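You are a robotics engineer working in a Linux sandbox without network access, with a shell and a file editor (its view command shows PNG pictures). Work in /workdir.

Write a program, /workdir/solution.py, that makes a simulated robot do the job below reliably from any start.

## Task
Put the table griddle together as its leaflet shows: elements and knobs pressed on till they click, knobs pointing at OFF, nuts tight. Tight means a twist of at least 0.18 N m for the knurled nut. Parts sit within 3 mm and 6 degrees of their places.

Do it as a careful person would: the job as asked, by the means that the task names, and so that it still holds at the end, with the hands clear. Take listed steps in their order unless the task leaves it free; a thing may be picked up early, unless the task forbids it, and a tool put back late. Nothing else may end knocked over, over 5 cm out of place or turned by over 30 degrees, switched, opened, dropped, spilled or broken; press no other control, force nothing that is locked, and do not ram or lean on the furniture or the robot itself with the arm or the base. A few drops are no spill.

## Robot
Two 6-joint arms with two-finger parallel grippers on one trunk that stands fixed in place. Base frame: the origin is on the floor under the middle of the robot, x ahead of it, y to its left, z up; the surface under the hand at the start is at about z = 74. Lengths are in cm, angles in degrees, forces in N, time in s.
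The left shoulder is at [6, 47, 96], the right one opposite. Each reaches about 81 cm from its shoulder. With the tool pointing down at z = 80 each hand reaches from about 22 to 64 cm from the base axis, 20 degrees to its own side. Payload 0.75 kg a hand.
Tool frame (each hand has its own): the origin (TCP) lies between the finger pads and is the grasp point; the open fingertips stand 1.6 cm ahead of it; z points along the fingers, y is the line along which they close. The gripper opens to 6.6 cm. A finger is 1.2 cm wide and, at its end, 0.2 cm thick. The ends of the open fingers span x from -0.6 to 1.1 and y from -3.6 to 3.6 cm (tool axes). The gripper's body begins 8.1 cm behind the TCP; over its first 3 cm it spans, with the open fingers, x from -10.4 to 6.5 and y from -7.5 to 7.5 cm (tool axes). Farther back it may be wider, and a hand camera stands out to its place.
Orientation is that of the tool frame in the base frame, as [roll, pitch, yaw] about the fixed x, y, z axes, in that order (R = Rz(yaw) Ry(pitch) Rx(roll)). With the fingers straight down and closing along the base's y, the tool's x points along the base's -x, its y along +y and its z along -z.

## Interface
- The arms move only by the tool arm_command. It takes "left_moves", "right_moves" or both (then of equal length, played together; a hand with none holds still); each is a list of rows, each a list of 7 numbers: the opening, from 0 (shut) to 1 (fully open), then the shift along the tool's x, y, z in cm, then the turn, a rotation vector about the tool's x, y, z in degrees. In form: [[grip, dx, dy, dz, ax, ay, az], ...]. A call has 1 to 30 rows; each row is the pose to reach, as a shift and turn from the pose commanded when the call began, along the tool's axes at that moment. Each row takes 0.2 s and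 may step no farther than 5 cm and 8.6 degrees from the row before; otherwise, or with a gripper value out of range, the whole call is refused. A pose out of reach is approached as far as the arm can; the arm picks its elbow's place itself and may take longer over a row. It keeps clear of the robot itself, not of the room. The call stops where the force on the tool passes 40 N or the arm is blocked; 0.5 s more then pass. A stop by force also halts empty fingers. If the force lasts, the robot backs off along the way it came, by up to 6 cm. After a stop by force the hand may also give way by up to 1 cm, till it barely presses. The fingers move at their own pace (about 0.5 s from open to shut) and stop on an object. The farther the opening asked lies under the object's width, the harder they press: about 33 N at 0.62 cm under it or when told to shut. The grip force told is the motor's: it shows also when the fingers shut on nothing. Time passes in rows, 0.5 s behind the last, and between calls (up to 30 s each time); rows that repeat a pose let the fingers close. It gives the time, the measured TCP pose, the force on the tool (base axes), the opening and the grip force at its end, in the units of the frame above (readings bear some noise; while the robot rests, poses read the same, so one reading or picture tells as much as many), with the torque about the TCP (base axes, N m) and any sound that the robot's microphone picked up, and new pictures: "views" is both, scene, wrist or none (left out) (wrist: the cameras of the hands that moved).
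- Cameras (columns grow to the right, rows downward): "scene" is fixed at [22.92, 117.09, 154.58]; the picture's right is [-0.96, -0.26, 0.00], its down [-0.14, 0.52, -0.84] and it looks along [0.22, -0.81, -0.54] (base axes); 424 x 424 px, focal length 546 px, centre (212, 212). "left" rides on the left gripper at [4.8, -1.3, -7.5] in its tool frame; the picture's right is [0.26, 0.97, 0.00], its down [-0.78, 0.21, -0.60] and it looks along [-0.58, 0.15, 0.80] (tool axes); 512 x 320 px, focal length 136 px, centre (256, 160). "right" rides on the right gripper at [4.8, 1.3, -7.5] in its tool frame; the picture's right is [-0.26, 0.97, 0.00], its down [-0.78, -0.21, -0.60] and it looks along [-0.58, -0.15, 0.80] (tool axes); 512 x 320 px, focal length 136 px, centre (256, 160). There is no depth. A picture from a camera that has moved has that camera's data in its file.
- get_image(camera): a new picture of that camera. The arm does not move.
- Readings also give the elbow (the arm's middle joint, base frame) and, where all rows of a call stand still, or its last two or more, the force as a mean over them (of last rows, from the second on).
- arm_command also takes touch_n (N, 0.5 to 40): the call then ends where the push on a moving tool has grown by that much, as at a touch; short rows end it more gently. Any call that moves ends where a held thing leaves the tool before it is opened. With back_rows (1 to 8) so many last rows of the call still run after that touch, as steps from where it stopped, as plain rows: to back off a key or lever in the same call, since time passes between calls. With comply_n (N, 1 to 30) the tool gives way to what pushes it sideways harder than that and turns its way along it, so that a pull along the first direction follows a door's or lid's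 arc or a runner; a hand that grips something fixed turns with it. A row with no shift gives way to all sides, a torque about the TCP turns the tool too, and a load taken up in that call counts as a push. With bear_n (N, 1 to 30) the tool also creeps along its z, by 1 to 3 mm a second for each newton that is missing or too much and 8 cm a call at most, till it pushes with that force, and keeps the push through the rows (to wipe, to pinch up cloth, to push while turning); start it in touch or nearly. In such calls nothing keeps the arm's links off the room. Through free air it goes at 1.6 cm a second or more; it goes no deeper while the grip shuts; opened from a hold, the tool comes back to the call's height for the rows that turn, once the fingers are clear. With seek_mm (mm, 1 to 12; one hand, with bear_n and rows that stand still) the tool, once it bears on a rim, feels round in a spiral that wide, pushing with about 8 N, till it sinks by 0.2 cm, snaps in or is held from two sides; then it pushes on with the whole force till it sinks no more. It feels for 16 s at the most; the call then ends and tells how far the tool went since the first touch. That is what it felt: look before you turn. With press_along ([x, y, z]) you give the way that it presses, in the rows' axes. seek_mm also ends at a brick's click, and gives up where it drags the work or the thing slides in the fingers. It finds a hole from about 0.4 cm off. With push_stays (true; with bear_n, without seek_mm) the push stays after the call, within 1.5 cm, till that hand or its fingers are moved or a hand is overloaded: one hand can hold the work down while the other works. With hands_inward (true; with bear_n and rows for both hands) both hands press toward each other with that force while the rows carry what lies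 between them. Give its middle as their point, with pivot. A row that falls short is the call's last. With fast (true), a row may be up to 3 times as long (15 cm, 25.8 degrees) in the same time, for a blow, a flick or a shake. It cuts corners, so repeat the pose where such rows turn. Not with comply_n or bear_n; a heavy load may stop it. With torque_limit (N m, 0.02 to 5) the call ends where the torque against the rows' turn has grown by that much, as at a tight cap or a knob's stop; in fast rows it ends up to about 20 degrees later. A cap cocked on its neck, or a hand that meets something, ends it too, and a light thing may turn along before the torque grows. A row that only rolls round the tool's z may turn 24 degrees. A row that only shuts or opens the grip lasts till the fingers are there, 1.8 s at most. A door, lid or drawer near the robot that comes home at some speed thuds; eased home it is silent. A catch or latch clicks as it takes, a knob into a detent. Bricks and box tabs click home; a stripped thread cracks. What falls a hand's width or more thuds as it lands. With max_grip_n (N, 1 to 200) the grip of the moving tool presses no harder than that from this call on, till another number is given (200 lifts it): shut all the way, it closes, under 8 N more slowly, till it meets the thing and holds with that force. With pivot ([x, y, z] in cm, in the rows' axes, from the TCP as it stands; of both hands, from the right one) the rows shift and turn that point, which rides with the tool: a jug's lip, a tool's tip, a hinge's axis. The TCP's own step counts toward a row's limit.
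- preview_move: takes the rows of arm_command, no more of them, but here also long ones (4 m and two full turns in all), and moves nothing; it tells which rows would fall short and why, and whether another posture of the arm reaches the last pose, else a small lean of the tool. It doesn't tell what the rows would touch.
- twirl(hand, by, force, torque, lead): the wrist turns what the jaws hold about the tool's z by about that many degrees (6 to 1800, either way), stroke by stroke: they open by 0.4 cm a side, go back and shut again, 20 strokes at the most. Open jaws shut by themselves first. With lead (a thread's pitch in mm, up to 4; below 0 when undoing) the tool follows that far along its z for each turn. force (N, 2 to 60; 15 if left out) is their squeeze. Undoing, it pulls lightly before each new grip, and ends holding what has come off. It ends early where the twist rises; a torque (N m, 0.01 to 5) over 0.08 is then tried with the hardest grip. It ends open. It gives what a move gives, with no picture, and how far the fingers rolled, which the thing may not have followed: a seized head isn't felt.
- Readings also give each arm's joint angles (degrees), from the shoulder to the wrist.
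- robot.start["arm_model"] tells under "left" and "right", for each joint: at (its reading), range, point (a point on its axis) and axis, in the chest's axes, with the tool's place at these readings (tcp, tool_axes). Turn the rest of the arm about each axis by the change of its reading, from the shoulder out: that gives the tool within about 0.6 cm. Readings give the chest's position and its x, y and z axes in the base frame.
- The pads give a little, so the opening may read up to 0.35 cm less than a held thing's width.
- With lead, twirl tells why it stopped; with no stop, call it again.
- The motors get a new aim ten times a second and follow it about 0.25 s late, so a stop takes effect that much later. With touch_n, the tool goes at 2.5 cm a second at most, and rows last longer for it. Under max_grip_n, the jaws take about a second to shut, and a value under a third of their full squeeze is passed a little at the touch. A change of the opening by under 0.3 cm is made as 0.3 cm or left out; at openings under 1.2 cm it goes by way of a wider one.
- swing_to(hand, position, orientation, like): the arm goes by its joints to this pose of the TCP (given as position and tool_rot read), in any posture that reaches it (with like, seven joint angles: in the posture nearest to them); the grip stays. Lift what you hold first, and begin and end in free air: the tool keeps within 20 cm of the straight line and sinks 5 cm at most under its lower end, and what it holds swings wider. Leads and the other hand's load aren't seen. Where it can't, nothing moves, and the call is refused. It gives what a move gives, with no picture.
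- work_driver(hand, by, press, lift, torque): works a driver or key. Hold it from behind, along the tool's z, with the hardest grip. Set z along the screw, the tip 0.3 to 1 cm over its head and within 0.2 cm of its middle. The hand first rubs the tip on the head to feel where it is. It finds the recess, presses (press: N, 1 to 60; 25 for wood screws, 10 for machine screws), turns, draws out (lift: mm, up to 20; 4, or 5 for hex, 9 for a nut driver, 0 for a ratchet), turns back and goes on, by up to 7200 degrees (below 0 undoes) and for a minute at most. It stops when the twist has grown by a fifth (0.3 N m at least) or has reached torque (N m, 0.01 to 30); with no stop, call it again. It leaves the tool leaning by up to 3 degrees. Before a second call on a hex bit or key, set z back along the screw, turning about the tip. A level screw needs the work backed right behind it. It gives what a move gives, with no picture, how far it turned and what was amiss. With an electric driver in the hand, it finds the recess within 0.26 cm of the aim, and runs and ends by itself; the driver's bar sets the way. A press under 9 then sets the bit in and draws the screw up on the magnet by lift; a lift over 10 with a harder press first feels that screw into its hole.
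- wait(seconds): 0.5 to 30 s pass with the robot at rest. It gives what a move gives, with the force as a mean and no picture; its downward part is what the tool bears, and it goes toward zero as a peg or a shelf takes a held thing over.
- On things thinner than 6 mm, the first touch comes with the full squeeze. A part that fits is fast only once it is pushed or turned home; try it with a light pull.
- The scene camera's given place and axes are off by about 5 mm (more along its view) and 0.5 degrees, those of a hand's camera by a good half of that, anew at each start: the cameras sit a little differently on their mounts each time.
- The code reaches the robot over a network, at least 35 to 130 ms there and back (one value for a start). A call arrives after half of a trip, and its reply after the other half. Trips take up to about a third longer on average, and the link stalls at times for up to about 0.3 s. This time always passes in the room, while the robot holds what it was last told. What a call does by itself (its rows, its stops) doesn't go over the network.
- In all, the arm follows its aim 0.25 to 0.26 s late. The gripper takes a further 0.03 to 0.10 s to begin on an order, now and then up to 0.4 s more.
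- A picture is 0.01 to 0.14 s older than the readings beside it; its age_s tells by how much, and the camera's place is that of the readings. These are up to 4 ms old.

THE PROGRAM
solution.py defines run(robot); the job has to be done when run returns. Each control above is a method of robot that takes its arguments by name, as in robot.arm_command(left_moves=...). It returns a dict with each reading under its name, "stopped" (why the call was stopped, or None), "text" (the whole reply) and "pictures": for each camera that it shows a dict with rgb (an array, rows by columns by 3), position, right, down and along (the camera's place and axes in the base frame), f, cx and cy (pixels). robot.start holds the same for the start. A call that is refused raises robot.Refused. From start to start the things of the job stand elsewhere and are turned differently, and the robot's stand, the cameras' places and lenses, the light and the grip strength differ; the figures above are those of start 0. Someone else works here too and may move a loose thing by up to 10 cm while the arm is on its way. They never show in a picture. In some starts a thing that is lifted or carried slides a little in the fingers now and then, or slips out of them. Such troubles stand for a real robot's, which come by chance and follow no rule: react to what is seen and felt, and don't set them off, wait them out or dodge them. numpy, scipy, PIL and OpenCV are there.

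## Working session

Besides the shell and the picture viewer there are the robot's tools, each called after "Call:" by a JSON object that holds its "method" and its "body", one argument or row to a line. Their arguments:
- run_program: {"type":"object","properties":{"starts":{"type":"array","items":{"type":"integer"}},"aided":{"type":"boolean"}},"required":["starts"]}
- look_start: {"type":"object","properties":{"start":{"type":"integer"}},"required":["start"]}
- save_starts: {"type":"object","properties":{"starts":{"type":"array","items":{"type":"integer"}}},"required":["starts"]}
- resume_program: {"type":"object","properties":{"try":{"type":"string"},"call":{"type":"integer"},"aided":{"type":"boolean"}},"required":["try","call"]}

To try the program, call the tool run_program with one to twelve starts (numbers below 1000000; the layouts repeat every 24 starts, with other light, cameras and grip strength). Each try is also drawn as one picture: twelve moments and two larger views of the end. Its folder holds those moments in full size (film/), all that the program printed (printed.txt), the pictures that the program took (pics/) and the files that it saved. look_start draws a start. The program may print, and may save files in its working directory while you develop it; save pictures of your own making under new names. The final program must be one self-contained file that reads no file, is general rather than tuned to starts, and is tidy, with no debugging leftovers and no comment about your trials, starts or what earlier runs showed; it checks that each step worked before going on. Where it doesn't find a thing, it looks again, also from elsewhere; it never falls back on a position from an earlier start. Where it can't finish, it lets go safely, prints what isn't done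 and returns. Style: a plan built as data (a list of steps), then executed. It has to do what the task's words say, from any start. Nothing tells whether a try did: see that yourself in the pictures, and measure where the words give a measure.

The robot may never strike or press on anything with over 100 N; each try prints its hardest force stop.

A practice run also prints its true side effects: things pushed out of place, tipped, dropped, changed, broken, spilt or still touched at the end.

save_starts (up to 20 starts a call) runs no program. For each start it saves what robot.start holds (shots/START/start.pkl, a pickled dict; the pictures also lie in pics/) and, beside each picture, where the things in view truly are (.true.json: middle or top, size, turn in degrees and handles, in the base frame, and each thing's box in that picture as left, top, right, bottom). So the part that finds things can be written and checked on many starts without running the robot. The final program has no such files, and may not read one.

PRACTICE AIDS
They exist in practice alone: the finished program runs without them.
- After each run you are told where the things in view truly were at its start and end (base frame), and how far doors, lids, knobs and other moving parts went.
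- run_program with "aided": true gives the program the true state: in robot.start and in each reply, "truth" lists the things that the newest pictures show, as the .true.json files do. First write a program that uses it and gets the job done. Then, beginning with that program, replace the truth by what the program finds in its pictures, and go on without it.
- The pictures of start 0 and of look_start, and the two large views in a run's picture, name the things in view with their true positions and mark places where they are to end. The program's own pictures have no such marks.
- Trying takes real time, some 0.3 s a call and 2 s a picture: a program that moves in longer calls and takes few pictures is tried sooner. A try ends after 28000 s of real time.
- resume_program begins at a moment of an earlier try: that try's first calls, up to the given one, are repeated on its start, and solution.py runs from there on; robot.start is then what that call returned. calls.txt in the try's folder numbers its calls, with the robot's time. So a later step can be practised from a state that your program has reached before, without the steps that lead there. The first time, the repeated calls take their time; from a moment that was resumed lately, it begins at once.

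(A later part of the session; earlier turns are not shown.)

```bash
cd /workdir/dev; cat src/k_skills.py
```

```text
# --------------------------------------------------------------------------------------
# Handling the things.
# --------------------------------------------------------------------------------------

FINE = spread(0.15, 0.15, 0.12, 0.4, 0.4, 1.5)
ASTRAY = spread(0.4, 0.4, 0.3, 4, 4, 4)
LENGTHWISE = spread(1.5, 0, 0, 0, 0, 0)
PERCHED = LENGTHWISE + spread(0, 0.05, 0.4, 3, 2.5, 0.2)
IN_HAND = spread(0.1, 0.05, 0.08, 0.7, 1.8, 1.0)
SLID = spread(0.55, 0.06, 0.4, 1.0, 8, 1.2)
SWUNG = spread(0.06, 0.03, 0.06, 0.5, 7, 0.5)


class Handler(Surveyor):
    """Picks things up and sets them down."""

    def shows(self, picture, thing, doubt):
        """Whether a picture shows a thing near its pose; if so, the pose is updated from it."""
        fit = self.world.fit(picture, thing, doubt, thing.resting_pose)
        _pose, thing.pose = thing.pose, thing.resting_pose; logfit(self, picture, thing, doubt, fit); thing.pose = _pose  #D
        seen = fit.quality > thing.kind.sure - 0.08
        if seen:
            self.world.put(thing, picture.pose @ fit.pose)
        return seen

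    def measure(self, picture, thing, doubt):
        if not self.shows(picture, thing, doubt):
            raise Missing(thing)

    def measure_load(self, arm, picture, knocked=False):
        """Updates how the thing in a hand lies between the fingers; it may have slid, or swung round in a knock."""
        thing, bite = arm.load, inverse(arm.gripped) @ shift(*BITE)
        if arm.width < EMPTY:
            raise Trouble(f"the {thing.name} slipped out of the fingers")
        thing.pose = arm.pose @ arm.gripped
        clamped = np.diag([1, 1, 1, 0.03, 1, 0.03]) if thing.kind.fixing == "slot" else 1
        near, far = (self.world.fit(picture, thing, moved_spread(bite, doubt * clamped)) for doubt in (IN_HAND, SLID))
        for angle in range(-30, 31, 15) if knocked else ():
            pose = thing.pose @ bite @ turn(y=angle) @ inverse(bite)
            far = max(far, self.world.fit(picture, thing, moved_spread(bite, SWUNG), pose), key=lambda fit: fit.quality)
        change = to_twist(inverse(near.pose @ bite) @ far.pose @ bite)
        slid = (far.quality > max(near.quality + (0.05 if knocked else 0.1), thing.kind.sure) and far.surprise < 3.8
                and change @ np.linalg.solve(IN_HAND, change) > (4 if knocked else 9))
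        if far.quality > near.quality + 0.07 - 0.04 * knocked: note(1, "SLID", slid, near.quality, far.quality, far.surprise, change, "knocked" * knocked)  #D
        fit = far if slid else near
        logfit(self, picture, thing, moved_spread(bite, SLID if slid else IN_HAND), fit)  #D
        if fit.quality > thing.kind.sure - 0.12 and fit.surprise < 3.8:
            arm.held = inverse(arm.pose) @ picture.pose @ fit.pose
        if slid:
            arm.gripped = arm.held

    def absent(self, pictures, point, radius):
        """The loose things near a point that the pictures should show, but don't."""
        found = []
        for thing in self.world.things:
            if (thing.posture is not None and thing.kind.bites and "guard" not in thing.name
                    and norm((thing.pose[:3, 3] - point)[:2]) < radius):
                fits = [self.world.fit(picture, thing, ROUGH) for picture in pictures]
                note(2, "roll call", thing.name, [(round(f.quality, 2), round(float(f.share), 2), round(norm(f.pose[:3, 3]))) for f in fits])  #D
                if max(fit.share for fit in fits) > 0.7 and max(fit.quality for fit in fits) < 0.33:
                    found.append(thing)
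        return found

    def draw_out(self, arm):
        """Takes the fingers, and what they hold, sideways out from under the base's bracket."""
        points = [finger_points(arm.width)] + ([carry(arm.held, arm.load.kind.shape.samples[:, :3])] if arm.load else [])
        way = self.world.way_out(carry(arm.pose, np.vstack(points)))
        if way.any():
            note(0, "WAY OUT", way)  #D
            arm.move(shift(*way + 0.5 * unit(way)) @ raised(arm.pose, 0.4), speed=3)

    def pick(self, thing, arm, grip):
        """Grips a thing from above, or along the fingers where it lies under a bracket, and lifts it."""
        note(0, "pick", thing.name, arm.hand, thing.pose[:3, 3], "lean", 180 - tilt_of(grip.pose), "skew", grip.unskewed and to_twist(inverse(grip.unskewed.pose) @ grip.pose)[3:], "opening", grip.opening, arm.joints_at(thing.pose @ grip.pose))  #D
        wide, axis = max(grip.opening, 4.5), (thing.pose @ grip.pose)[:3, 2]
        up = axis / axis[2] if self.world.way_out(thing.points).any() else UP
        clear = min(self.lift_needed(arm, thing.pose @ grip.pose, wide, 0.6), np.inf if up is UP else 5.5)
        self.travel(arm, shift(*(clear + 3) * up) @ thing.pose @ grip.pose, wide)
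        self.measure(arm.picture(), thing, ASTRAY if thing.posture is None and thing.kind.fixing != "slot" else ROUGH)
        arm.mishaps.append(thing.pose @ grip.pose)
        if arm.margin(thing.pose @ grip.pose) < 0:
            raise Trouble(f"the {thing.name} is out of this grip's reach")
        arm.approach(shift(*clear * up) @ thing.pose @ grip.pose)
        self.measure(arm.picture(), thing, FINE)
        arm.opening = grip.opening
        arm.arrive(thing.pose @ grip.pose, max(clear - 0.4, 0), up)
        arm.grip(0)
        note(1, "gripped", arm.width, "of", grip.width, to_twist(inverse(arm.pose) @ thing.pose @ grip.pose))  #D
        if arm.width < EMPTY:
            self.world.phantoms.append(Thing(thing.name, thing.pose))
        if not -0.27 < arm.width - grip.width < (0.9 if grip.unskewed else 0.45) or arm.width < EMPTY:
            raise Trouble(f"the fingers missed the {thing.name}")
        astray = to_twist(inverse(arm.pose) @ thing.pose @ grip.pose) * (1, 0, 1, 0, 1, 0)
        taken = grip if arm.width > grip.width + 0.15 else grip.square()
        arm.held = arm.gripped = from_twist(astray) @ inverse(taken.pose)
        arm.load, arm.origin, arm.clicked = thing, arm.pose @ arm.held if up is UP else None, False
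        if thing.home is None:
            thing.home = thing.resting_pose
        thing.seat = thing.posture = None
        if up is not UP:
            self.draw_out(arm)
        arm.move(raised(arm.pose, 2.5), speed=4)
        self.measure_load(arm, arm.picture())
        arm.mishaps.pop()

    def let_go(self, arm, slack=1.2):
        """Stops pushing, opens the fingers and lifts them clear."""
        if arm.load:
            arm.load.pose = arm.pose @ arm.held
        arm.relax()
        arm.grip(arm.width + slack)
        arm.load = None
        arm.move(raised(arm.pose, self.lift_needed(arm, arm.pose, arm.opening, 1.5)), speed=6)

    def set_down(self, arm, pose):
        thing = arm.load
        note(0, "set down", thing.name, pose[:3, 3], yaw_of(pose))  #D
        self.travel(arm, raised(pose, 3.5) @ inverse(arm.held))
        picture = arm.picture()
        self.measure_load(arm, picture)
        for other in self.absent([picture], pose[:3, 3], 13) if pose is not arm.origin else ():
            raise Missing(other)
        arm.land(pose @ inverse(arm.held), arm.held[:3, 3])
        note(1, "landed", (arm.pose @ arm.held - pose)[:3, 3])  #D
        if (arm.pose @ arm.held - pose)[2, 3] > 0.7:
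            arm.mishaps.append(arm.pose)
            if pose is arm.origin:
                arm.origin = None
            raise Occupied(pose[:3, 3])
        self.let_go(arm)
        posture = thing.kind.postures()[thing.lie]
        thing.posture = raised(posture, pose[2, 3] - posture[2, 3] - TABLE)
        arm.grip(OPEN)
        self.measure(arm.picture(), thing, FINE * 4)

    def empty_hands(self):
        """Sets down what the hands hold, where it came from if that can be, and lifts them clear."""
        for arm in self.arms:
            if arm.load:
                arm.grip(0)
            if arm.load and arm.width > EMPTY:
                arm.move(raised(arm.pose, 3), speed=4)
                self.world.settle()
                relief = self.world.relief(arm.load)
                spots = list(free_spots(self.world, arm.load, relief, arm.load.kind.postures()[arm.load.lie]))
                if (arm.origin is not None and tilt_of(arm.origin) < 5
                        and not self.world.base.covers(arm.origin[:3, 3], 0)):
                    spots = [arm.origin]
                costs = grip_costs(arm, spots, [Grip(inverse(arm.held), arm.width)], relief)[:, 0]
                costs += [0.05 * norm((spot - arm.pose)[:3, 3]) for spot in spots]
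                self.set_down(arm, spots[costs.argmin()])
            elif arm.load or self.lift_needed(arm, arm.pose, arm.width, 0.5):
                self.draw_out(arm)
                self.let_go(arm)

    def examine(self, guesses):
        """Looks from nearby at some guesses for one spot, as they are and at a slant; returns the best."""
        looks, results = self.close_looks(max(guesses, key=lambda guess: guess.middle[2])), []
        for guess in guesses:
            slanted = Thing(guess.name, guess.pose, posture=None)
            results.append((self.world.judge(looks, guess), guess))
            results.append((self.world.judge_slanted(looks, slanted) - 0.06, slanted))
        note(1, "examine", [(round(float(q), 2), *t.middle.round(1).tolist(), round(tilt_of(t.pose))) for q, t in results])  #D
        for p in looks: keep("fit", n=p.n, name=guesses[0].name, pose=inverse(p.pose) @ max(results, key=lambda r: r[0])[1].pose)  #D
        return max(results, key=lambda result: result[0])

    def search(self, thing):
        """Looks for a thing around where it was last, and then all over the table."""
        world, point, pictures = self.world, np.r_[thing.pose[:2, 3], TABLE], []
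        near, far = self.nearest_first(point)
        on_base = world.base.covers(point, 8) and thing.kind.bites and "plate" not in thing.name
        levels = (0, FLOOR, BRACKET, DECK) if on_base else (0,)
        postures = [raised(posture, level) for level in levels for posture in thing.kind.postures()]
        world.things.remove(thing)
        try:
            for arm, roll in ((None, 0), (near, None), (far, None), (near, 70), (far, 70)):
                views = self.sweep(arm, roll) if arm else [
                    self.view(near, point + max(levels) / 2 * UP, 24, *angles) for angles in ((-50,), (0, 36), (50,))]
                pictures += world.mark_backdrop([picture for picture in views if picture], thing)
                view = TopView(pictures)
                found = [entry for posture in postures if pictures
                         for entry in world.candidates(view, thing.name, 1, posture, True)]
                guesses = [guess for quality, guess in sorted(found, key=lambda entry: -entry[0]) if quality > 0.28]
                for _ in range(3):
                    nearby = [guess for guess in guesses if norm((guess.middle - guesses[0].middle)[:2]) < 3]
                    guesses = [guess for guess in guesses if guess not in nearby]
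                    quality, best = self.examine(nearby) if nearby else (0, None)
                    if quality > thing.kind.sure and not any(
                            norm(twin.middle - best.middle) < 1.2 for twin in world.named(thing.name)):
                        thing.pose, thing.posture = best.pose, best.posture
                        note(0, "FOUND", thing.name, thing.pose[:3, 3], tilt_of(thing.pose), "slanted" if thing.posture is None else "")  #D
                        return
            raise Impasse(f"the {thing.name} was not found again")
        finally:
            world.things.append(thing)

    def tip_over(self, thing):
        """Rolls a thing over the edge it stands on, with a fingertip pressed on its top."""
        relief, bearing, options = self.world.relief(thing), np.arctan2(*thing.pose[1::-1, 2]) / RAD, []
        grips = Kind(None, bites=[(0, 0, 0, 90, 0, 0)], lean=30).grips()
        for arm, way in itertools.product(self.arms, range(0, 360, 45 if tilt_of(thing.pose) > 135 else 180)):
            frame = flat_pose(*thing.middle[:2], 0, bearing + way)
            x, _, z = carry(inverse(frame), thing.points).T
            edge, touch = np.array([x.max(), 0, z.min()]), np.array([x[z > z.max() - 0.3].max() - 0.3, 0, z.max()])
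            arc = np.array([frame @ shift(*edge + carry(turn(y=angle), touch - edge)) for angle in range(0, 66, 5)])
            costs = grip_costs(arm, arc[[0, -1]], grips, relief, True).sum(axis=0) + [grip.cost for grip in grips]
            options.append((costs.min() + 3 * (way != 180), arm, arc @ grips[costs.argmin()].pose))
        cost, arm, arc = min(options, key=lambda option: option[0])
        note(0, "TIP OVER", thing.name, cost, arm.hand)  #D
        if np.isinf(cost):
            raise Impasse(f"the {thing.name} has fallen so that it can't be turned back")
        start, ways = inverse(thing.pose) @ arc[0], (arc - arc[0])[:, :3, 3]
        self.travel(arm, raised(arc[0], 3), 4.5)
        self.measure(arm.picture(), thing, ROUGH)
        arm.opening = 0
        arm.land(thing.pose @ start, BITE)
        arm.bear(3)
        arm.play([arm.aim + arm.steps(BITE, way) + arm.lean(3 * unit(ways[-1] * LEVEL)) for way in ways])
        arm.move(shift(*ways[-1] * LEVEL / 2) @ raised(arm.pose, 4), speed=6)

    def find_again(self, thing):
        """Finds out where a thing is now."""
        world = self.world
        if thing is world.base:
            world.put(thing, self.find_base(thing.pose[:3, 3]))
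            for picture in self.overview(thing.pose[:3, 3]):
                self.measure(picture, thing, ROUGH * 4)
        elif thing.posture is None and world.base.covers(thing.pose[:3, 3], 1):
            if world.judge_slanted(self.close_looks(thing), thing) < thing.kind.sure + 0.04:
                self.search(thing)
            else: note(0, "FOUND at once", thing.name, thing.pose[:3, 3], tilt_of(thing.pose))  #D
        elif "guard" in thing.name:
            rack = world.named("rack")[0]
            before = inverse(rack.pose)
            self.search(rack)
            for picture in filter(None, [self.side_view(self.nearest_first(rack.middle)[0], rack, 10)]):
                self.shows(picture, rack, ROUGH + LENGTHWISE)
            for other in world.things:
                if "guard" in other.name and other.seat is None:
                    other.pose, other.posture = rack.pose @ before @ other.pose, shift(z=RACK_FLOOR)
        else:
            self.search(thing)
        for _ in range(5):
            if thing.lie and not thing.kind.grips(posture=thing.lie):
                with suppress(Missing):
                    self.tip_over(thing)
                self.search(thing)

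    def review(self, point):
        """Looks over the things around a point, and finds those again that have been moved."""
        for thing in self.absent(self.overview(point), point, 32):
            self.find_again(thing)

    def persist(self, action, choose):
        """Repeats an action on what is chosen for it, until it reports that it is done."""
        doubtful, occupied = [], []
        for _ in range(12):
            try:
                while doubtful:
                    self.empty_hands()
                    self.find_again(doubtful[-1])
                    doubtful.pop()
                while occupied:
                    self.review(occupied.pop())
                self.world.settle()
                thing, choice = choose()
                doubtful = [thing]
                if action(thing, choice):
                    return
                doubtful = []
            except Impasse:
                raise
            except Trouble as trouble:
                note(0, "TROUBLE", trouble)  #D
                print("Trying again:", trouble)
                if isinstance(trouble, Missing) and trouble.thing not in doubtful:
                    doubtful.append(trouble.thing)
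                if isinstance(trouble, Askew):
                    doubtful = []
                if isinstance(trouble, Occupied):
                    occupied = [trouble.point]
        raise Impasse("it did not work in several tries")

    def choose(self, things, goal):
        """Of some things, the one to take to a goal, and how. Bulky ones near the robot go first."""
        things = [thing for thing in things if thing.posture is None] or things
        options = [(thing, goal.from_poses([thing.pose], self.world.surroundings(thing))[0]) for thing in things]
        least = min([costs[0] for _, costs in goal.options.values()], default=np.inf)
        if min(choice.cost for _, choice in options) > least + HOP_COST and "guard" not in things[0].name:
            options += [(thing, choose_hop(self.arms, self.world, thing, goal)) for thing in things]
        note(1, "choose", least, [(round(float(c.cost), 1), c.arm and c.arm.hand) for _, c in options])  #D
        thing, choice = min(options, key=lambda pair: pair[1].cost + 0.03 * pair[0].kind.bulk * pair[0].pose[0, 3])
        if not choice.arm or not goal.options:
            raise Impasse(f"no grip takes the {thing.name} to its place")
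        return thing, choice

    def hop(self, thing, choice):
        self.pick(thing, choice.arm, choice.grip)
        self.set_down(choice.arm, choice.spot)
        return True

    def bring(self, things, make_goal, finish):
        """Takes one of some things to a goal, by way of other spots where it must."""
        def action(thing, choice):
            if choice.spot is not None:
                return not self.hop(thing, choice)
            self.pick(thing, choice.arm, choice.grip)
            goal = make_goal()
            twin = grip_costs(choice.arm, goal.poses, [choice.grip], goal.relief, True).argmin()
            choice.arm.mishaps.append(goal.poses[twin] @ choice.grip.pose)
            finish(choice.arm, turn(z=thing.kind.yaws()[twin]))
            choice.arm.mishaps.pop()
            return True
        self.persist(action, lambda: self.choose(things, make_goal()))
```

```bash
cd /workdir/dev; cat src/h_world.py
```

```text
# --------------------------------------------------------------------------------------
# What is known about the table and the things on it.
# --------------------------------------------------------------------------------------

ROUGH = spread(0.6, 0.6, 0.2, 0.4, 0.4, 6)
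EXACT = spread(0.07, 0.07, 0.05, 0.5, 0.5, 0.8)


@dataclass(eq=False)
class Thing:
    name: str
    pose: np.ndarray
    seat: np.ndarray = None     # its pose in the base's frame, once it is fitted
    home: np.ndarray = None     # where it stood before it was moved out of the way
    refits: int = 0             # how often it was seen off its seat
    # How it is raised and tilted from standing on the table; None while that is not known.
    posture: np.ndarray = field(default_factory=shift)

    @property
    def kind(self):
        return KINDS[self.name]

    @property
    def points(self):
        return carry(self.pose, self.kind.shape.samples[:, :3])

    @property
    def middle(self):
        return carry(self.pose, self.kind.shape.samples[:, :3].mean(axis=0))

    @property
    def lie(self):
        """Which of its kind's postures it is nearest to."""
        return int(np.argmax([posture[2, :3] @ self.pose[2, :3] for posture in self.kind.postures()]))

    @property
    def resting_pose(self):
        if self.posture is None:
            return self.pose
        level = self.pose @ inverse(self.posture)
        return flat_pose(*level[:2, 3], TABLE, yaw_of(level)) @ self.posture

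    def covers(self, points, margin):
        """Whether points lie over the thing's outline, grown by a margin."""
        outline = self.kind.shape.samples[:, :2]
        inside = carry(inverse(self.pose), points)[..., :2]
        return ((inside > outline.min(axis=0) - margin)
                & (inside < outline.max(axis=0) + margin)).all(axis=-1)


class Relief:
    """The height of everything on the table, shrunk or grown sideways by several margins."""
    CELL, LOW, SIZE = 0.25, np.array([0.0, -80.0]), (420, 640)

    def __init__(self, things, below=np.inf):
        heights = np.full(self.SIZE, TABLE, np.float32)
        hulls = [carry(thing.pose, hull) for thing in things for hull in thing.kind.shape.hulls()]
        for hull in sorted((hull for hull in hulls if hull[:, 2].min() < below), key=lambda hull: hull[:, 2].max()):
            cells = np.round((hull[:, :2] - self.LOW) / self.CELL)[:, ::-1].astype(np.int32)
            cv2.fillConvexPoly(heights, cv2.convexHull(cells), hull[:, 2].max())
        self.maps = {0: heights}

    def heights(self, points, margin):
        if margin not in self.maps:
            size = 2 * round(abs(margin) / self.CELL) + 1
            disc = cv2.getStructuringElement(cv2.MORPH_ELLIPSE, (size, size))
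            self.maps[margin] = (cv2.dilate if margin > 0 else cv2.erode)(self.maps[0], disc)
        cells = np.round((points[..., :2] - self.LOW) / self.CELL).astype(int)
        cells = np.clip(cells, 0, np.array(self.SIZE) - 1)
        return self.maps[margin][cells[..., 0], cells[..., 1]]

    def depth(self, poses, points, margin):
        """How far the lowest of some points, carried by each pose, lies under the relief."""
        points = carry(poses, points)
        return (self.heights(points, margin) - points[..., 2]).max(axis=-1)


class Undercut(Relief):
    """A relief that leaves the room under the base's brackets free."""
    CEILING = TABLE + 3.7

    def __init__(self, things):
        super().__init__(things)
        self.lower = Relief(things, self.CEILING)

    def heights(self, points, margin):
        return np.where(points[..., 2] < self.CEILING - margin, self.lower.heights(points, margin),
                        super().heights(points, max(margin, 0)))


class World:
    def __init__(self):
        self.things = []
        self.corner = None
        self.phantoms = []  # things that seemed to be there, until the fingers closed on nothing

    def named(self, name):
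        return [thing for thing in self.things if thing.name == name]

    def loose(self, name):
        return [thing for thing in self.named(name) if thing.seat is None]

    @property
    def base(self):
        return self.things[0]

    @property
    def fitted(self):
        return [thing for thing in self.things if thing.seat is not None]

    @property
    def plates(self):
        return [thing for thing in self.things if "plate" in thing.name]

    def put(self, thing, pose):
        """Notes where a thing is. What is fitted to the base goes along with it."""
        thing.pose = pose
        for part in self.fitted if thing is self.base else ():
            part.pose = pose @ part.seat

    def settle(self):
        """Levels the poses: a hand's camera sees heights and tilts as they suit that hand alone."""
        for thing in self.things:
            self.put(thing, thing.resting_pose)

    def relief(self, *without):
        return Relief([thing for thing in self.things if thing not in without])

    def in_work_area(self, points, margin):
        """Whether points are over the part of the table that belongs to this job."""
        x, y, _ = np.moveaxis(carry(inverse(self.corner), points), -1, 0)
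        right = max([rack.pose[1, 3] - 6 for rack in self.named("rack")], default=-99)
        return (x > margin) & (x < 60) & (y < -margin) & (points[..., 1] > right + margin)

    def on_plate(self, thing):
        return any(plate is not thing and plate.covers(thing.middle, 0) for plate in self.plates)

    def way_out(self, points):
        """The shortest shift that takes some points near the table out from under the base."""
        lengths = range(10 if points[:, 2].min() < TABLE + 1.6 else 1)
        ways = [length * turn(z=angle)[:3, 0] for length in lengths for angle in range(0, 360, 30)]
        return ways[np.argmax(Relief([self.base]).depth(np.array([shift(*way) for way in ways]), points, 0.25) < 1)]

    def surroundings(self, thing):
        """What the fingers have to keep clear of to grip a thing."""
        others = [other for other in self.things if other is not thing]
        return Undercut(others) if self.way_out(thing.points).any() else Relief(others)

    def is_borne(self, thing):
        """Whether the table or the base is there to bear a thing at its height."""
        x, y, z = carry(inverse(self.base.pose), thing.points).T
        inside = abs(x.mean()) < 13.5 and abs(y.mean()) < 9.3
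        if z.min() < FLOOR - 1:
            return not inside
        return inside or z.min() > BRACKET - 1 and self.base.covers(thing.middle, 0)

    def fit(self, picture, thing, doubt, pose=None):
        """Fits a thing to a picture, near the given pose or where it was last seen."""
        back = inverse(picture.pose)
        others = [(other.kind.shape, back @ other.pose) for other in self.things
                  if other is not thing and other.name != "leaflet"]
        pose = thing.pose if pose is None else pose
        shaded = thing.posture is None or self.base.covers(pose[:3, 3], 2.0) or self.on_plate(thing)
        if thing.posture is not None:
            doubt = moved_spread(inverse(thing.posture), doubt)
        return locate(picture, thing.kind.shape, back @ pose, doubt, others, shaded)

    def mark_backdrop(self, pictures, sought):
        """Notes the edges of the base and the plates in pictures, lest they be taken for a thing sought."""
        known = [thing for thing in [self.base] + self.plates if thing is not sought]
        for picture in pictures:
            fits = [(thing, self.fit(picture, thing, ROUGH)) for thing in known]
            outlines = [Outline(picture, thing.kind.shape, fit.pose) for thing, fit in fits if fit.quality > 0.4]
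            if outlines:
                picture.set_backdrop(outlines)
            picture.forget()
        return pictures

    def credit(self, pictures, thing):
        """How far to trust a guess: not at all if its colour is wrong, and less where the fingers found nothing."""
        backing = 2 * self.on_plate(thing) or self.base.covers(thing.middle, 0)
        low, high = np.array(thing.kind.tints).T + np.outer((-0.45, 0.45), (backing, 0, 0))
        tints = [tint(picture, thing.kind.shape, inverse(picture.pose) @ thing.pose) for picture in pictures]
        misses = sum(other.name == thing.name and other.covers(thing.middle, 0) for other in self.phantoms)
        return any(((low < value) & (value < high)).all() for value in tints) * 0.88 ** misses

    def judge(self, pictures, thing):
        """Refines a guess in the two pictures that show it best; returns the mean quality."""
        kind = thing.kind
        points = carry(thing.pose, kind.shape.samples[::len(kind.shape.samples) // 30, :3])
        pictures = sorted(pictures, key=lambda p: -np.mean(TopView.sharpness(p, points) ** 0.25))[:2]
        large = thing.name in ("flat plate", "ribbed plate", "rack")
        turns = kind.period or tilt_of(thing.pose) > 45
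        doubt = spread(0.35, 0.35, 0.1, 0.2, 0.2, 4 if large else 10 if turns else 0.1)
        step = 90 if "plate" in thing.name else 180 if thing.name in ("knob", "rack") else 360
        credit = self.credit(pictures, thing)
        if not credit:
            return 0.0
        options = [[self.fit(picture, thing, doubt, thing.pose @ turn(z=yaw)) for picture in pictures]
                   for yaw in range(0, 360, step)]
        fits = max(options, key=lambda fits: sum(fit.quality for fit in fits))
        best = np.argmax([fit.quality for fit in fits])
        thing.pose = pictures[best].pose @ fits[best].pose
        for picture in pictures:
            picture.forget()
        return credit * np.mean([fit.evidence for fit in fits])

    def judge_slanted(self, pictures, thing):
        """Refines a guess for a thing that may lie at any slant, in all pictures at once."""
        shape, results = thing.kind.shape, [(0.0, thing.pose)]
        middle = shift(*shape.samples[:, :3].mean(axis=0))
        doubt = moved_spread(middle, spread(0.9, 0.9, 0.9, 12, 12, 12))
        for lean in itertools.product((0, -28, 28), repeat=2) if pictures else ():
            pose = results[0][1] @ middle @ turn(*lean) @ inverse(middle)
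            for scale in (1, 0.4, 0.15):
                outlines = [Outline(picture, shape, inverse(picture.pose) @ pose, (), True) for picture in pictures]
                outlines = [outline for outline in outlines if outline.share > 0.2]
                pose = pose @ from_twist(search(outlines, doubt * scale ** 2)[0]) if outlines else pose
            results.append((np.mean([self.fit(picture, thing, EXACT, pose).evidence for picture in pictures]), pose))
        quality, thing.pose = max(results, key=lambda result: result[0])
        return quality * self.credit(pictures, thing)

    def candidates(self, view, name, count, posture, fallen=False):
        """Things of a kind that a top view shows outside the known ones, with their quality."""
        kind, found = KINDS[name], []
        span = 90 if "plate" in name else 360 if tilt_of(posture) else kind.period
        on_table = posture[2, 3] < FLOOR
        known = [other for other in self.things[fallen:] if other.seat is None] if on_table else self.named(name)
        if fallen and kind.bulk < 2:
            known = [other for other in known if other not in self.plates]
        for pose, _ in itertools.islice(view.guesses(kind.shape, span, posture), 300):
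            sure = [thing for quality, thing in found if quality > kind.sure]
            if len(found) >= (count + 1 if len(sure) >= count else count + 6):
                break
            thing = Thing(name, pose, posture=posture)
            if on_table and self.on_plate(thing):
                thing = Thing(name, raised(pose, 0.65), posture=raised(posture, 0.65))
            if (self.in_work_area(thing.points, -2.4).all()
                    and (not fallen or self.is_borne(thing))
                    and not any(other.covers(thing.middle, 0.5) for other in known + sure)):
                quality = self.judge(view.pictures, thing)
                if quality:
                    found.append((quality, thing))
        note(2, "candidates", name, [(round(float(q), 2), *t.pose[:2, 3].round(1).tolist()) for q, t in found])  #D
        return found


def table_share(pictures, corner, base):
    """How much of the strip inside a corner's edges has the hue of the table around the base."""
    strip = carry(corner @ shift(2, -2), table_shape().samples[:, :3])
    around = carry(base.pose, [turn(z=angle)[:3, 0] * (23, 16, 0) for angle in range(0, 360, 5)])
    alike = []
    for hand in HANDS:
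        inside, table = (np.concatenate([picture.hues(points) for picture in pictures if picture.hand == hand])
                         for points in (strip, around))
        alike += list(np.abs(inside - np.median(table)) < 0.15)
    return np.mean(alike)


def ribbing(pictures, plate):
    """How strongly a plate's face is striped at the pitch of the ribs."""
    x, y = np.meshgrid(np.arange(-48, 48) * 1.263 / 12, np.linspace(-3.5, 3.5, 12))
    points = carry(plate.pose, np.stack([x, y, np.full_like(x, 0.66)], axis=-1))
    strength = 0.0
    for picture in sorted(pictures, key=lambda p: -TopView.sharpness(p, points).min())[:3]:
        face = sample(picture.rgb, picture.project(carry(inverse(picture.pose), points)))
        spectrum = np.abs(np.fft.rfft(np.gradient(np.log(face.mean(axis=(0, 2)) + 8))))
        strength += spectrum[8] + spectrum[16]
    return strength
```

```bash
cd /workdir/dev; cat x_under.py; cat lg.sh; cat tr.sh; W=170 sh lg.sh 042_start93 0 2000 0 | head -80
```

```text
LAST=3
def _under(self,name,seat):
    w=self.world;base=w.base;rng=np.random.default_rng(int(abs(w.corner[1,3])*1000));f=np.sign(base.pose[1,0])
    for name,x in (('knob',17.5),('knurled nut',17.2),('side handle',18.3)):
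        w.settle();things=w.loose(name);K=KINDS[name];others=Relief(w.things[1:]);under=Undercut(w.things)
        for k in range(60):
            spot=base.pose@flat_pose(f*x*(1 if k<40 else -1),MIDDLE+rng.uniform(-3,3),0,rng.uniform(0,360))
            if others.depth(spot,K.shape.samples[:,:3],2.0)>0.05: continue
            goal=Goal(self.arms,K,spot,under,[0]);goal.poses=spot[None]
            for a in list(goal.options):
                G=[g for g in K.grips() if np.isfinite(grip_costs(a,[spot],[g],under)[0,0])]
                if G: goal.options[a]=G,grip_costs(a,[spot],G,under)[0]
                else: del goal.options[a]
            if goal.options and min(goal.from_poses([t.pose],w.relief(t))[0].cost for t in things)<99: break
        else: note(0,'BENCH no spot',name);continue
        thing,c=min(((t,goal.from_poses([t.pose],w.relief(t))[0]) for t in things),key=lambda o:o[1].cost);arm=c.arm
        note(0,'BENCH under',name,spot[:3,3],yaw_of(spot))
        if 'OFF' in globals(): continue
        try:
            self.pick(thing,arm,c.grip);tool=spot@inverse(arm.held);up=tool[:3,2]/tool[2,2]
            self.travel(arm,shift(*8*up)@tool);self.shows(arm.picture(),base,ROUGH)
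            out=1.5*w.way_out(carry(spot,K.shape.samples[:,:3]))
            arm.move(shift(*out)@raised(tool,7),shift(*out)@raised(tool,.7),raised(tool,.7),speed=5);arm.land(tool,arm.held[:3,3])
            thing.pose=arm.pose@arm.held;arm.relax();arm.grip(arm.width+1);arm.load=None;arm.move(shift(*7*up)@arm.pose,speed=6)
            note(0,'BENCH set',thing.pose[:3,3],carry(inverse(base.pose),thing.middle))
            thing.pose=shift(-2,2,4)@thing.pose;thing.posture=None
            self.find_again(thing);note(0,'BENCH yaw',yaw_of(thing.pose))
            s=[a for _,_,a in make_plan(base) if a and a[0]==name][0][1]
            def ch():
                c=choose_hop(self.arms,w,thing,self.goal(name,s))
                if not c.arm: raise Impasse('no hop')
                return thing,c
            self.persist(self.hop,ch);note(0,'BENCH OK',name)
        except Trouble as e:
            note(0,'BENCH trouble',e)
            with suppress(Trouble): self.empty_hands()
Fitter.fit=_under
# lg.sh run from_call to_call [maxlevel]
awk -v a=${2:-0} -v b=${3:-99999} -v l=${4:-1} '{n=substr($2,2)+0} n>=a && n<=b && $1<=l' /workdir/runs/$1/log.txt | sed 's/ sd .*//; s/^[0-9] //; s/  */ /g; s/\[ /[/g; s/ \]/]/g' | cut -c1-${W:-150}
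# tr.sh runprefix : troubles
for d in ../runs/$1*; do echo "--- $d"; grep "TROUBLE\|STOPPED\|all done\|FOUND\|SLID True\|${2:-XXX}" $d/log.txt | sed 's/  */ /g; s/\[ /[/g; s/^[0-9] //; s/the arm stopped (stopped in//; s/; the commanded.*//' | cut -c1-${W:-150}; done
[74 99s] == step 1 cpu 19.8
[74 99s] pick grease cup right [34.02 -16.48 74.] lean 12.0 skew None opening 6.5 [51.43 26.46 114.44 -14.97 26.42 43.33]
[83 143s] set down grease cup [65. -32. 74.] -77.94
[95 160s] pick pin block left [34.87 -6.82 74.] lean 24.0 skew None opening 4.06 [-57.91 53.21 65.09 -18.22 40.53 44.91]
[106 186s] set down pin block [66.2 23.2 74.] 77.16
[119 206s] pick knob left [33.39 2.78 74.] lean 0.0 skew None opening 2.2 [-58.82 47.73 72.27 0.76 57.78 73.4]
[127 220s] set down knob [57.8 38.8 74.] 29.06
[141 240s] pick knob left [27.72 11.14 74.] lean 12.0 skew None opening 2.2 [-58.03 39. 90.76 -1.58 59.87 -8.38]
[149 253s] set down knob [63.8 35.2 74.] -160.02
[162 272s] pick knob left [35.72 12.76 74.] lean 0.0 skew None opening 2.2 [-49.06 36.89 94.03 0.76 46.86 -93.78]
[170 285s] set down knob [31.4 16. 74.] -71.19
[181 299s] pick lock pin right [38.64 -0.93 74.] lean 6.0 skew None opening 2.86 [54.32 52.74 60.78 2.35 59.54 -46.61]
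[190 317s] set down lock pin [56.6 -22.4 74.] -110.27
[202 334s] pick lock pin left [39.03 7.49 74.] lean 0.0 skew None opening 2.86 [-50.3 46.13 73.59 0.76 58.06 -29.68]
[211 352s] set down lock pin [37.4 17.2 74.] -23.13
[259 434s] base moved [39.23 -4.58 74.13] -85.09
[259 434s] == step 2 cpu 40.96
[259 434s] BENCH under knob [40.76 13.12 74.] 2.63
[259 434s] pick knob left [57.72 38.75 74.] lean 12.0 skew None opening 2.2 [-5.67 44.28 79.85 -12.28 47.55 63.88]
[281 469s] BENCH set [41.49 14.38 73.95] [-18.56 3.76 0.97]
[291 488s] FOUND knob [41.66 14.5 74.] 0.04 
[291 488s] BENCH yaw 4.39
[291 488s] pick knob left [41.66 14.5 74.] lean 24.0 skew None opening 2.2 [-35. 35.16 101.54 -35.12 30.62 80.02]
[297 500s] WAY OUT [1. 1.73 0.]
[300 505s] set down knob [53. 16. 74.] 29.42
[313 521s] BENCH OK knob
[313 521s] BENCH under knurled nut [40.38 12.96 74.] -85.86
[313 521s] pick knurled nut left [70.79 32.71 74.] lean 42.0 skew None opening 3.84 [-16.04 55.71 68.8 37.4 15.69 -46.85]
[332 557s] BENCH set [40.44 13.05 74.07] [-17.23 2.64 0.79]
[453 790s] FOUND knurled nut [63.53 -45.88 75.25] 90.16 
[453 790s] BENCH yaw 89.16
[453 790s] pick knurled nut right [63.53 -45.88 75.25] lean 108.0 skew None opening 3.84 [-3.22 61.56 47.81 16.26 69.74 -97.07]
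[458 804s] TROUBLE the hand does not get to its place
[509 894s] FOUND knurled nut [63.1 -45.85 75.26] 90.1 
[509 894s] pick knurled nut right [63.1 -45.85 75.25] lean 84.0 skew None opening 3.84 [5.37 59.77 49.92 -8.88 67.95 98.51]
[511 899s] TROUBLE the knurled nut is not seen where it should be
[547 958s] FOUND knurled nut [63.28 -46.01 74.75] 83.59 slanted
[547 958s] pick knurled nut right [63.28 -46.01 74.75] lean 84.0 skew [11.93 0. -1.25] opening 3.29 [2.86 61.17 47.65 -2.1 69.08 93.42]
[551 965s] TROUBLE the knurled nut is not seen where it should be
[566 990s] FOUND knurled nut [63.05 -46.12 75.19] 89.98 
[566 990s] pick knurled nut right [63.05 -46.12 75.25] lean 96.0 skew None opening 3.84 [1.96 56.23 57.08 -2.61 57.78 2.73]
[574 1012s] TROUBLE the fingers missed the knurled nut
[607 1062s] FOUND knurled nut [63.42 -46.7 74.53] 83.24 slanted
[607 1062s] pick knurled nut right [63.42 -46.7 74.53] lean 84.0 skew [-11.93 0. -1.25] opening 3.29 [2.14 64.23 41.5 -1.71 74.32 -86.81]
[615 1085s] TROUBLE the fingers missed the knurled nut
[630 1112s] FOUND knurled nut [63.19 -46.5 74.26] 84.35 slanted
[630 1112s] BENCH trouble no hop
[630 1112s] BENCH no spot side handle
[630 1112s] == step 3 cpu 128.66
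```

```bash
cd /workdir/dev; cat show.py; ls ../runs/042_start93/pics | head -300 | tr '\n' ' ' | cut -c1-1500; W=170 sh lg.sh 042_start100 0 2000 0 | head -60
```

```text
"""show.py run n1 n2 ... [run2 n...]: pictures with the fits made in them; env C=x0,y0,x1,y1 S=scale N=cols RAW=1"""
from lib import *
import sys
ims=[];lab=[]
crop=eval(os.environ.get('C','166,50,346,210'));sc=int(os.environ.get('S',3))
for a in sys.argv[1:]:
    if '_' in a: L=calls(a);P={r['n']:r for n,k,r in L if n=='get_image'};continue
    raw=a.endswith('r') or os.environ.get('RAW');n=int(a.rstrip('r'))
    n=min(P,key=lambda m:abs(m-n));pic=Picture(dec(list(P[n]['pictures'].values())[0]))
    fits={k['name']:k['pose'] for nm,k,r in L if nm=='data:fit' and k['n']==n}
    ims.append(draw(pic,[] if raw else [(KINDS[a].shape,b) for a,b in fits.items() if a!='base' or os.environ.get('B')],sc,crop));lab.append(n)
sheet(ims,int(os.environ.get('N',3)),labels=lab)
000_left.json 000_left.png 000_right.json 000_right.png 000_scene.json 000_scene.png 002_left.json 002_left.png 004_left.json 004_left.png 007_left.json 007_left.png 009_right.json 009_right.png 011_right.json 011_right.png 014_right.json 014_right.png 015_scene.json 015_scene.png 019_left.json 019_left.png 023_right.json 023_right.png 025_right.json 025_right.png 027_right.json 027_right.png 030_right.json 030_right.png 032_right.json 032_right.png 034_right.json 034_right.png 037_right.json 037_right.png 039_right.json 039_right.png 041_right.json 041_right.png 044_right.json 044_right.png 046_right.json 046_right.png 049_right.json 049_right.png 051_right.json 051_right.png 054_right.json 054_right.png 058_left.json 058_left.png 060_left.json 060_left.png 062_left.json 062_left.png 065_left.json 065_left.png 067_left.json 067_left.png 069_left.json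 069_left.png 072_left.json 072_left.png 074_left.json 074_left.png 076_left.json 076_left.png 079_left.json 079_left.png 081_left.json 081_left.png 084_left.json 084_left.png 086_left.json 086_left.png 089_left.json 089_left.png 093_right.json 093_right.png 095_right.json 095_right.png 100_right.json 100_right.png 103_right.json 103_right.png 114_right.json 114_right.png 118_left.json 118_left.png 120_left.json 120_left.png 127_left.json 127_left.png 130_left.json 130_left.png 142_left.json 142_left.png 144_left.json 144_left.png 146_left.json 146_left.png 151_left.json 151_left.png 153_left.json 153_left.png 166_left.json 166_l
[76 108s] REFUSED swing_to it found no way there; nothing moved
[79 109s] REFUSED swing_to it found no way there; nothing moved
[126 166s] == step 1 cpu 24.55
[126 166s] pick grease cup right [28.6 -7.98 74.] lean 6.0 skew None opening 4.7 [64.3 35.47 96.32 -11.71 46.16 88.56]
[134 200s] set down grease cup [62.6 -30.8 74.] -10.16
[149 220s] pick pin block left [30.75 3.1 74.] lean 0.0 skew None opening 4.06 [-61.97 45.31 78.19 4.39 57.65 26.96]
[158 237s] set down pin block [54.2 48.4 74.] 89.78
[170 256s] pick knob left [37.35 4.9 74.] lean 6.0 skew None opening 2.2 [-53.46 45.35 77.48 0.46 53.25 31.1]
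[178 272s] set down knob [27.8 22. 74.] 70.37
[192 289s] pick knob left [34.51 23.83 74.] lean 0.0 skew None opening 2.2 [-39.95 25.71 116.82 4.39 38.62 -89.19]
[200 301s] set down knob [32.6 25.6 74.] -152.81
[213 318s] pick knob left [34.11 17.46 74.] lean 12.0 skew None opening 2.2 [-51.07 26.89 115.33 18.97 29.97 -50.74]
[221 329s] set down knob [62.6 32.8 74.] 94.89
[235 348s] pick lock pin left [31.38 11.87 74.] lean 0.0 skew None opening 2.86 [-55.42 33.28 99.41 4.39 48.45 3.34]
[244 363s] set down lock pin [38.6 26.8 74.] 9.79
[255 377s] pick lock pin right [36.61 -9.47 74.] lean 18.0 skew None opening 2.86 [48.68 33.71 101. 14.9 29.94 -46.83]
[264 391s] set down lock pin [59. -12.8 74.] -58.44
[321 486s] base moved [39.22 3.04 73.94] -64.71
[321 486s] == step 2 cpu 48.85
[321 486s] BENCH under knob [33.2 19.54 74.] -67.28
[321 486s] pick knob left [32.52 25.61 74.] lean 18.0 skew None opening 4.43 [-30.54 27.67 115.75 -15.98 49.43 -44.98]
[340 518s] BENCH set [33.16 20.34 74.04] [-18.33 1.9 1.13]
[349 538s] FOUND knob [33.15 20.39 73.9] 0.03 
[349 538s] BENCH yaw -64.42
[349 538s] pick knob left [33.15 20.39 74.] lean 12.0 skew None opening 4.43 [-43.3 23.18 122.84 -7.01 24.43 29.91]
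[354 551s] TROUBLE the arm stopped (stopped in row 23 (left hand): the force on the tool passed its limit at 48 N (the readings are from after the stop); the commanded po
[366 571s] FOUND knob [33.14 20.4 73.92] 0.02 
[366 571s] pick knob left [33.14 20.4 74.] lean 24.0 skew None opening 4.43 [-39.96 21.21 132.31 -60.09 12.06 -94.86]
[373 589s] WAY OUT [0. 2. 0.]
[376 593s] set down knob [32.6 25.6 74.] -152.81
[388 609s] BENCH OK knob
[388 609s] BENCH under knurled nut [36.51 20.67 74.] -93.42
[388 609s] pick knurled nut left [68.47 27.23 74.] lean 42.0 skew None opening 3.84 [-23.46 55.13 71.19 51.34 21.13 115.52]
[409 655s] BENCH set [36.84 20.92 74.13] [-17.22 5.45 0.79]
[457 764s] FOUND knurled nut [35.64 5.84 75.85] 71.69 slanted
[457 764s] BENCH yaw -3.83
[457 764s] BENCH trouble no hop
[457 764s] BENCH no spot side handle
[457 764s] == step 3 cpu 96.67
```

```bash
cd /workdir/dev; RAW=1 C=56,0,456,260 S=1 N=4 python show.py 042_start93 209 268 283 287 293 297 305 318 334 338 342 346; python - <<'E'
import shutil;shutil.copy('/workdir/v/a.png','/workdir/v/b.png')
E
RAW=1 C=56,0,456,260 S=1 N=4 python show.py 042_start100 253 323 330 342 346 351 358 368 377 397 411 415
```

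```text
(no output)
```

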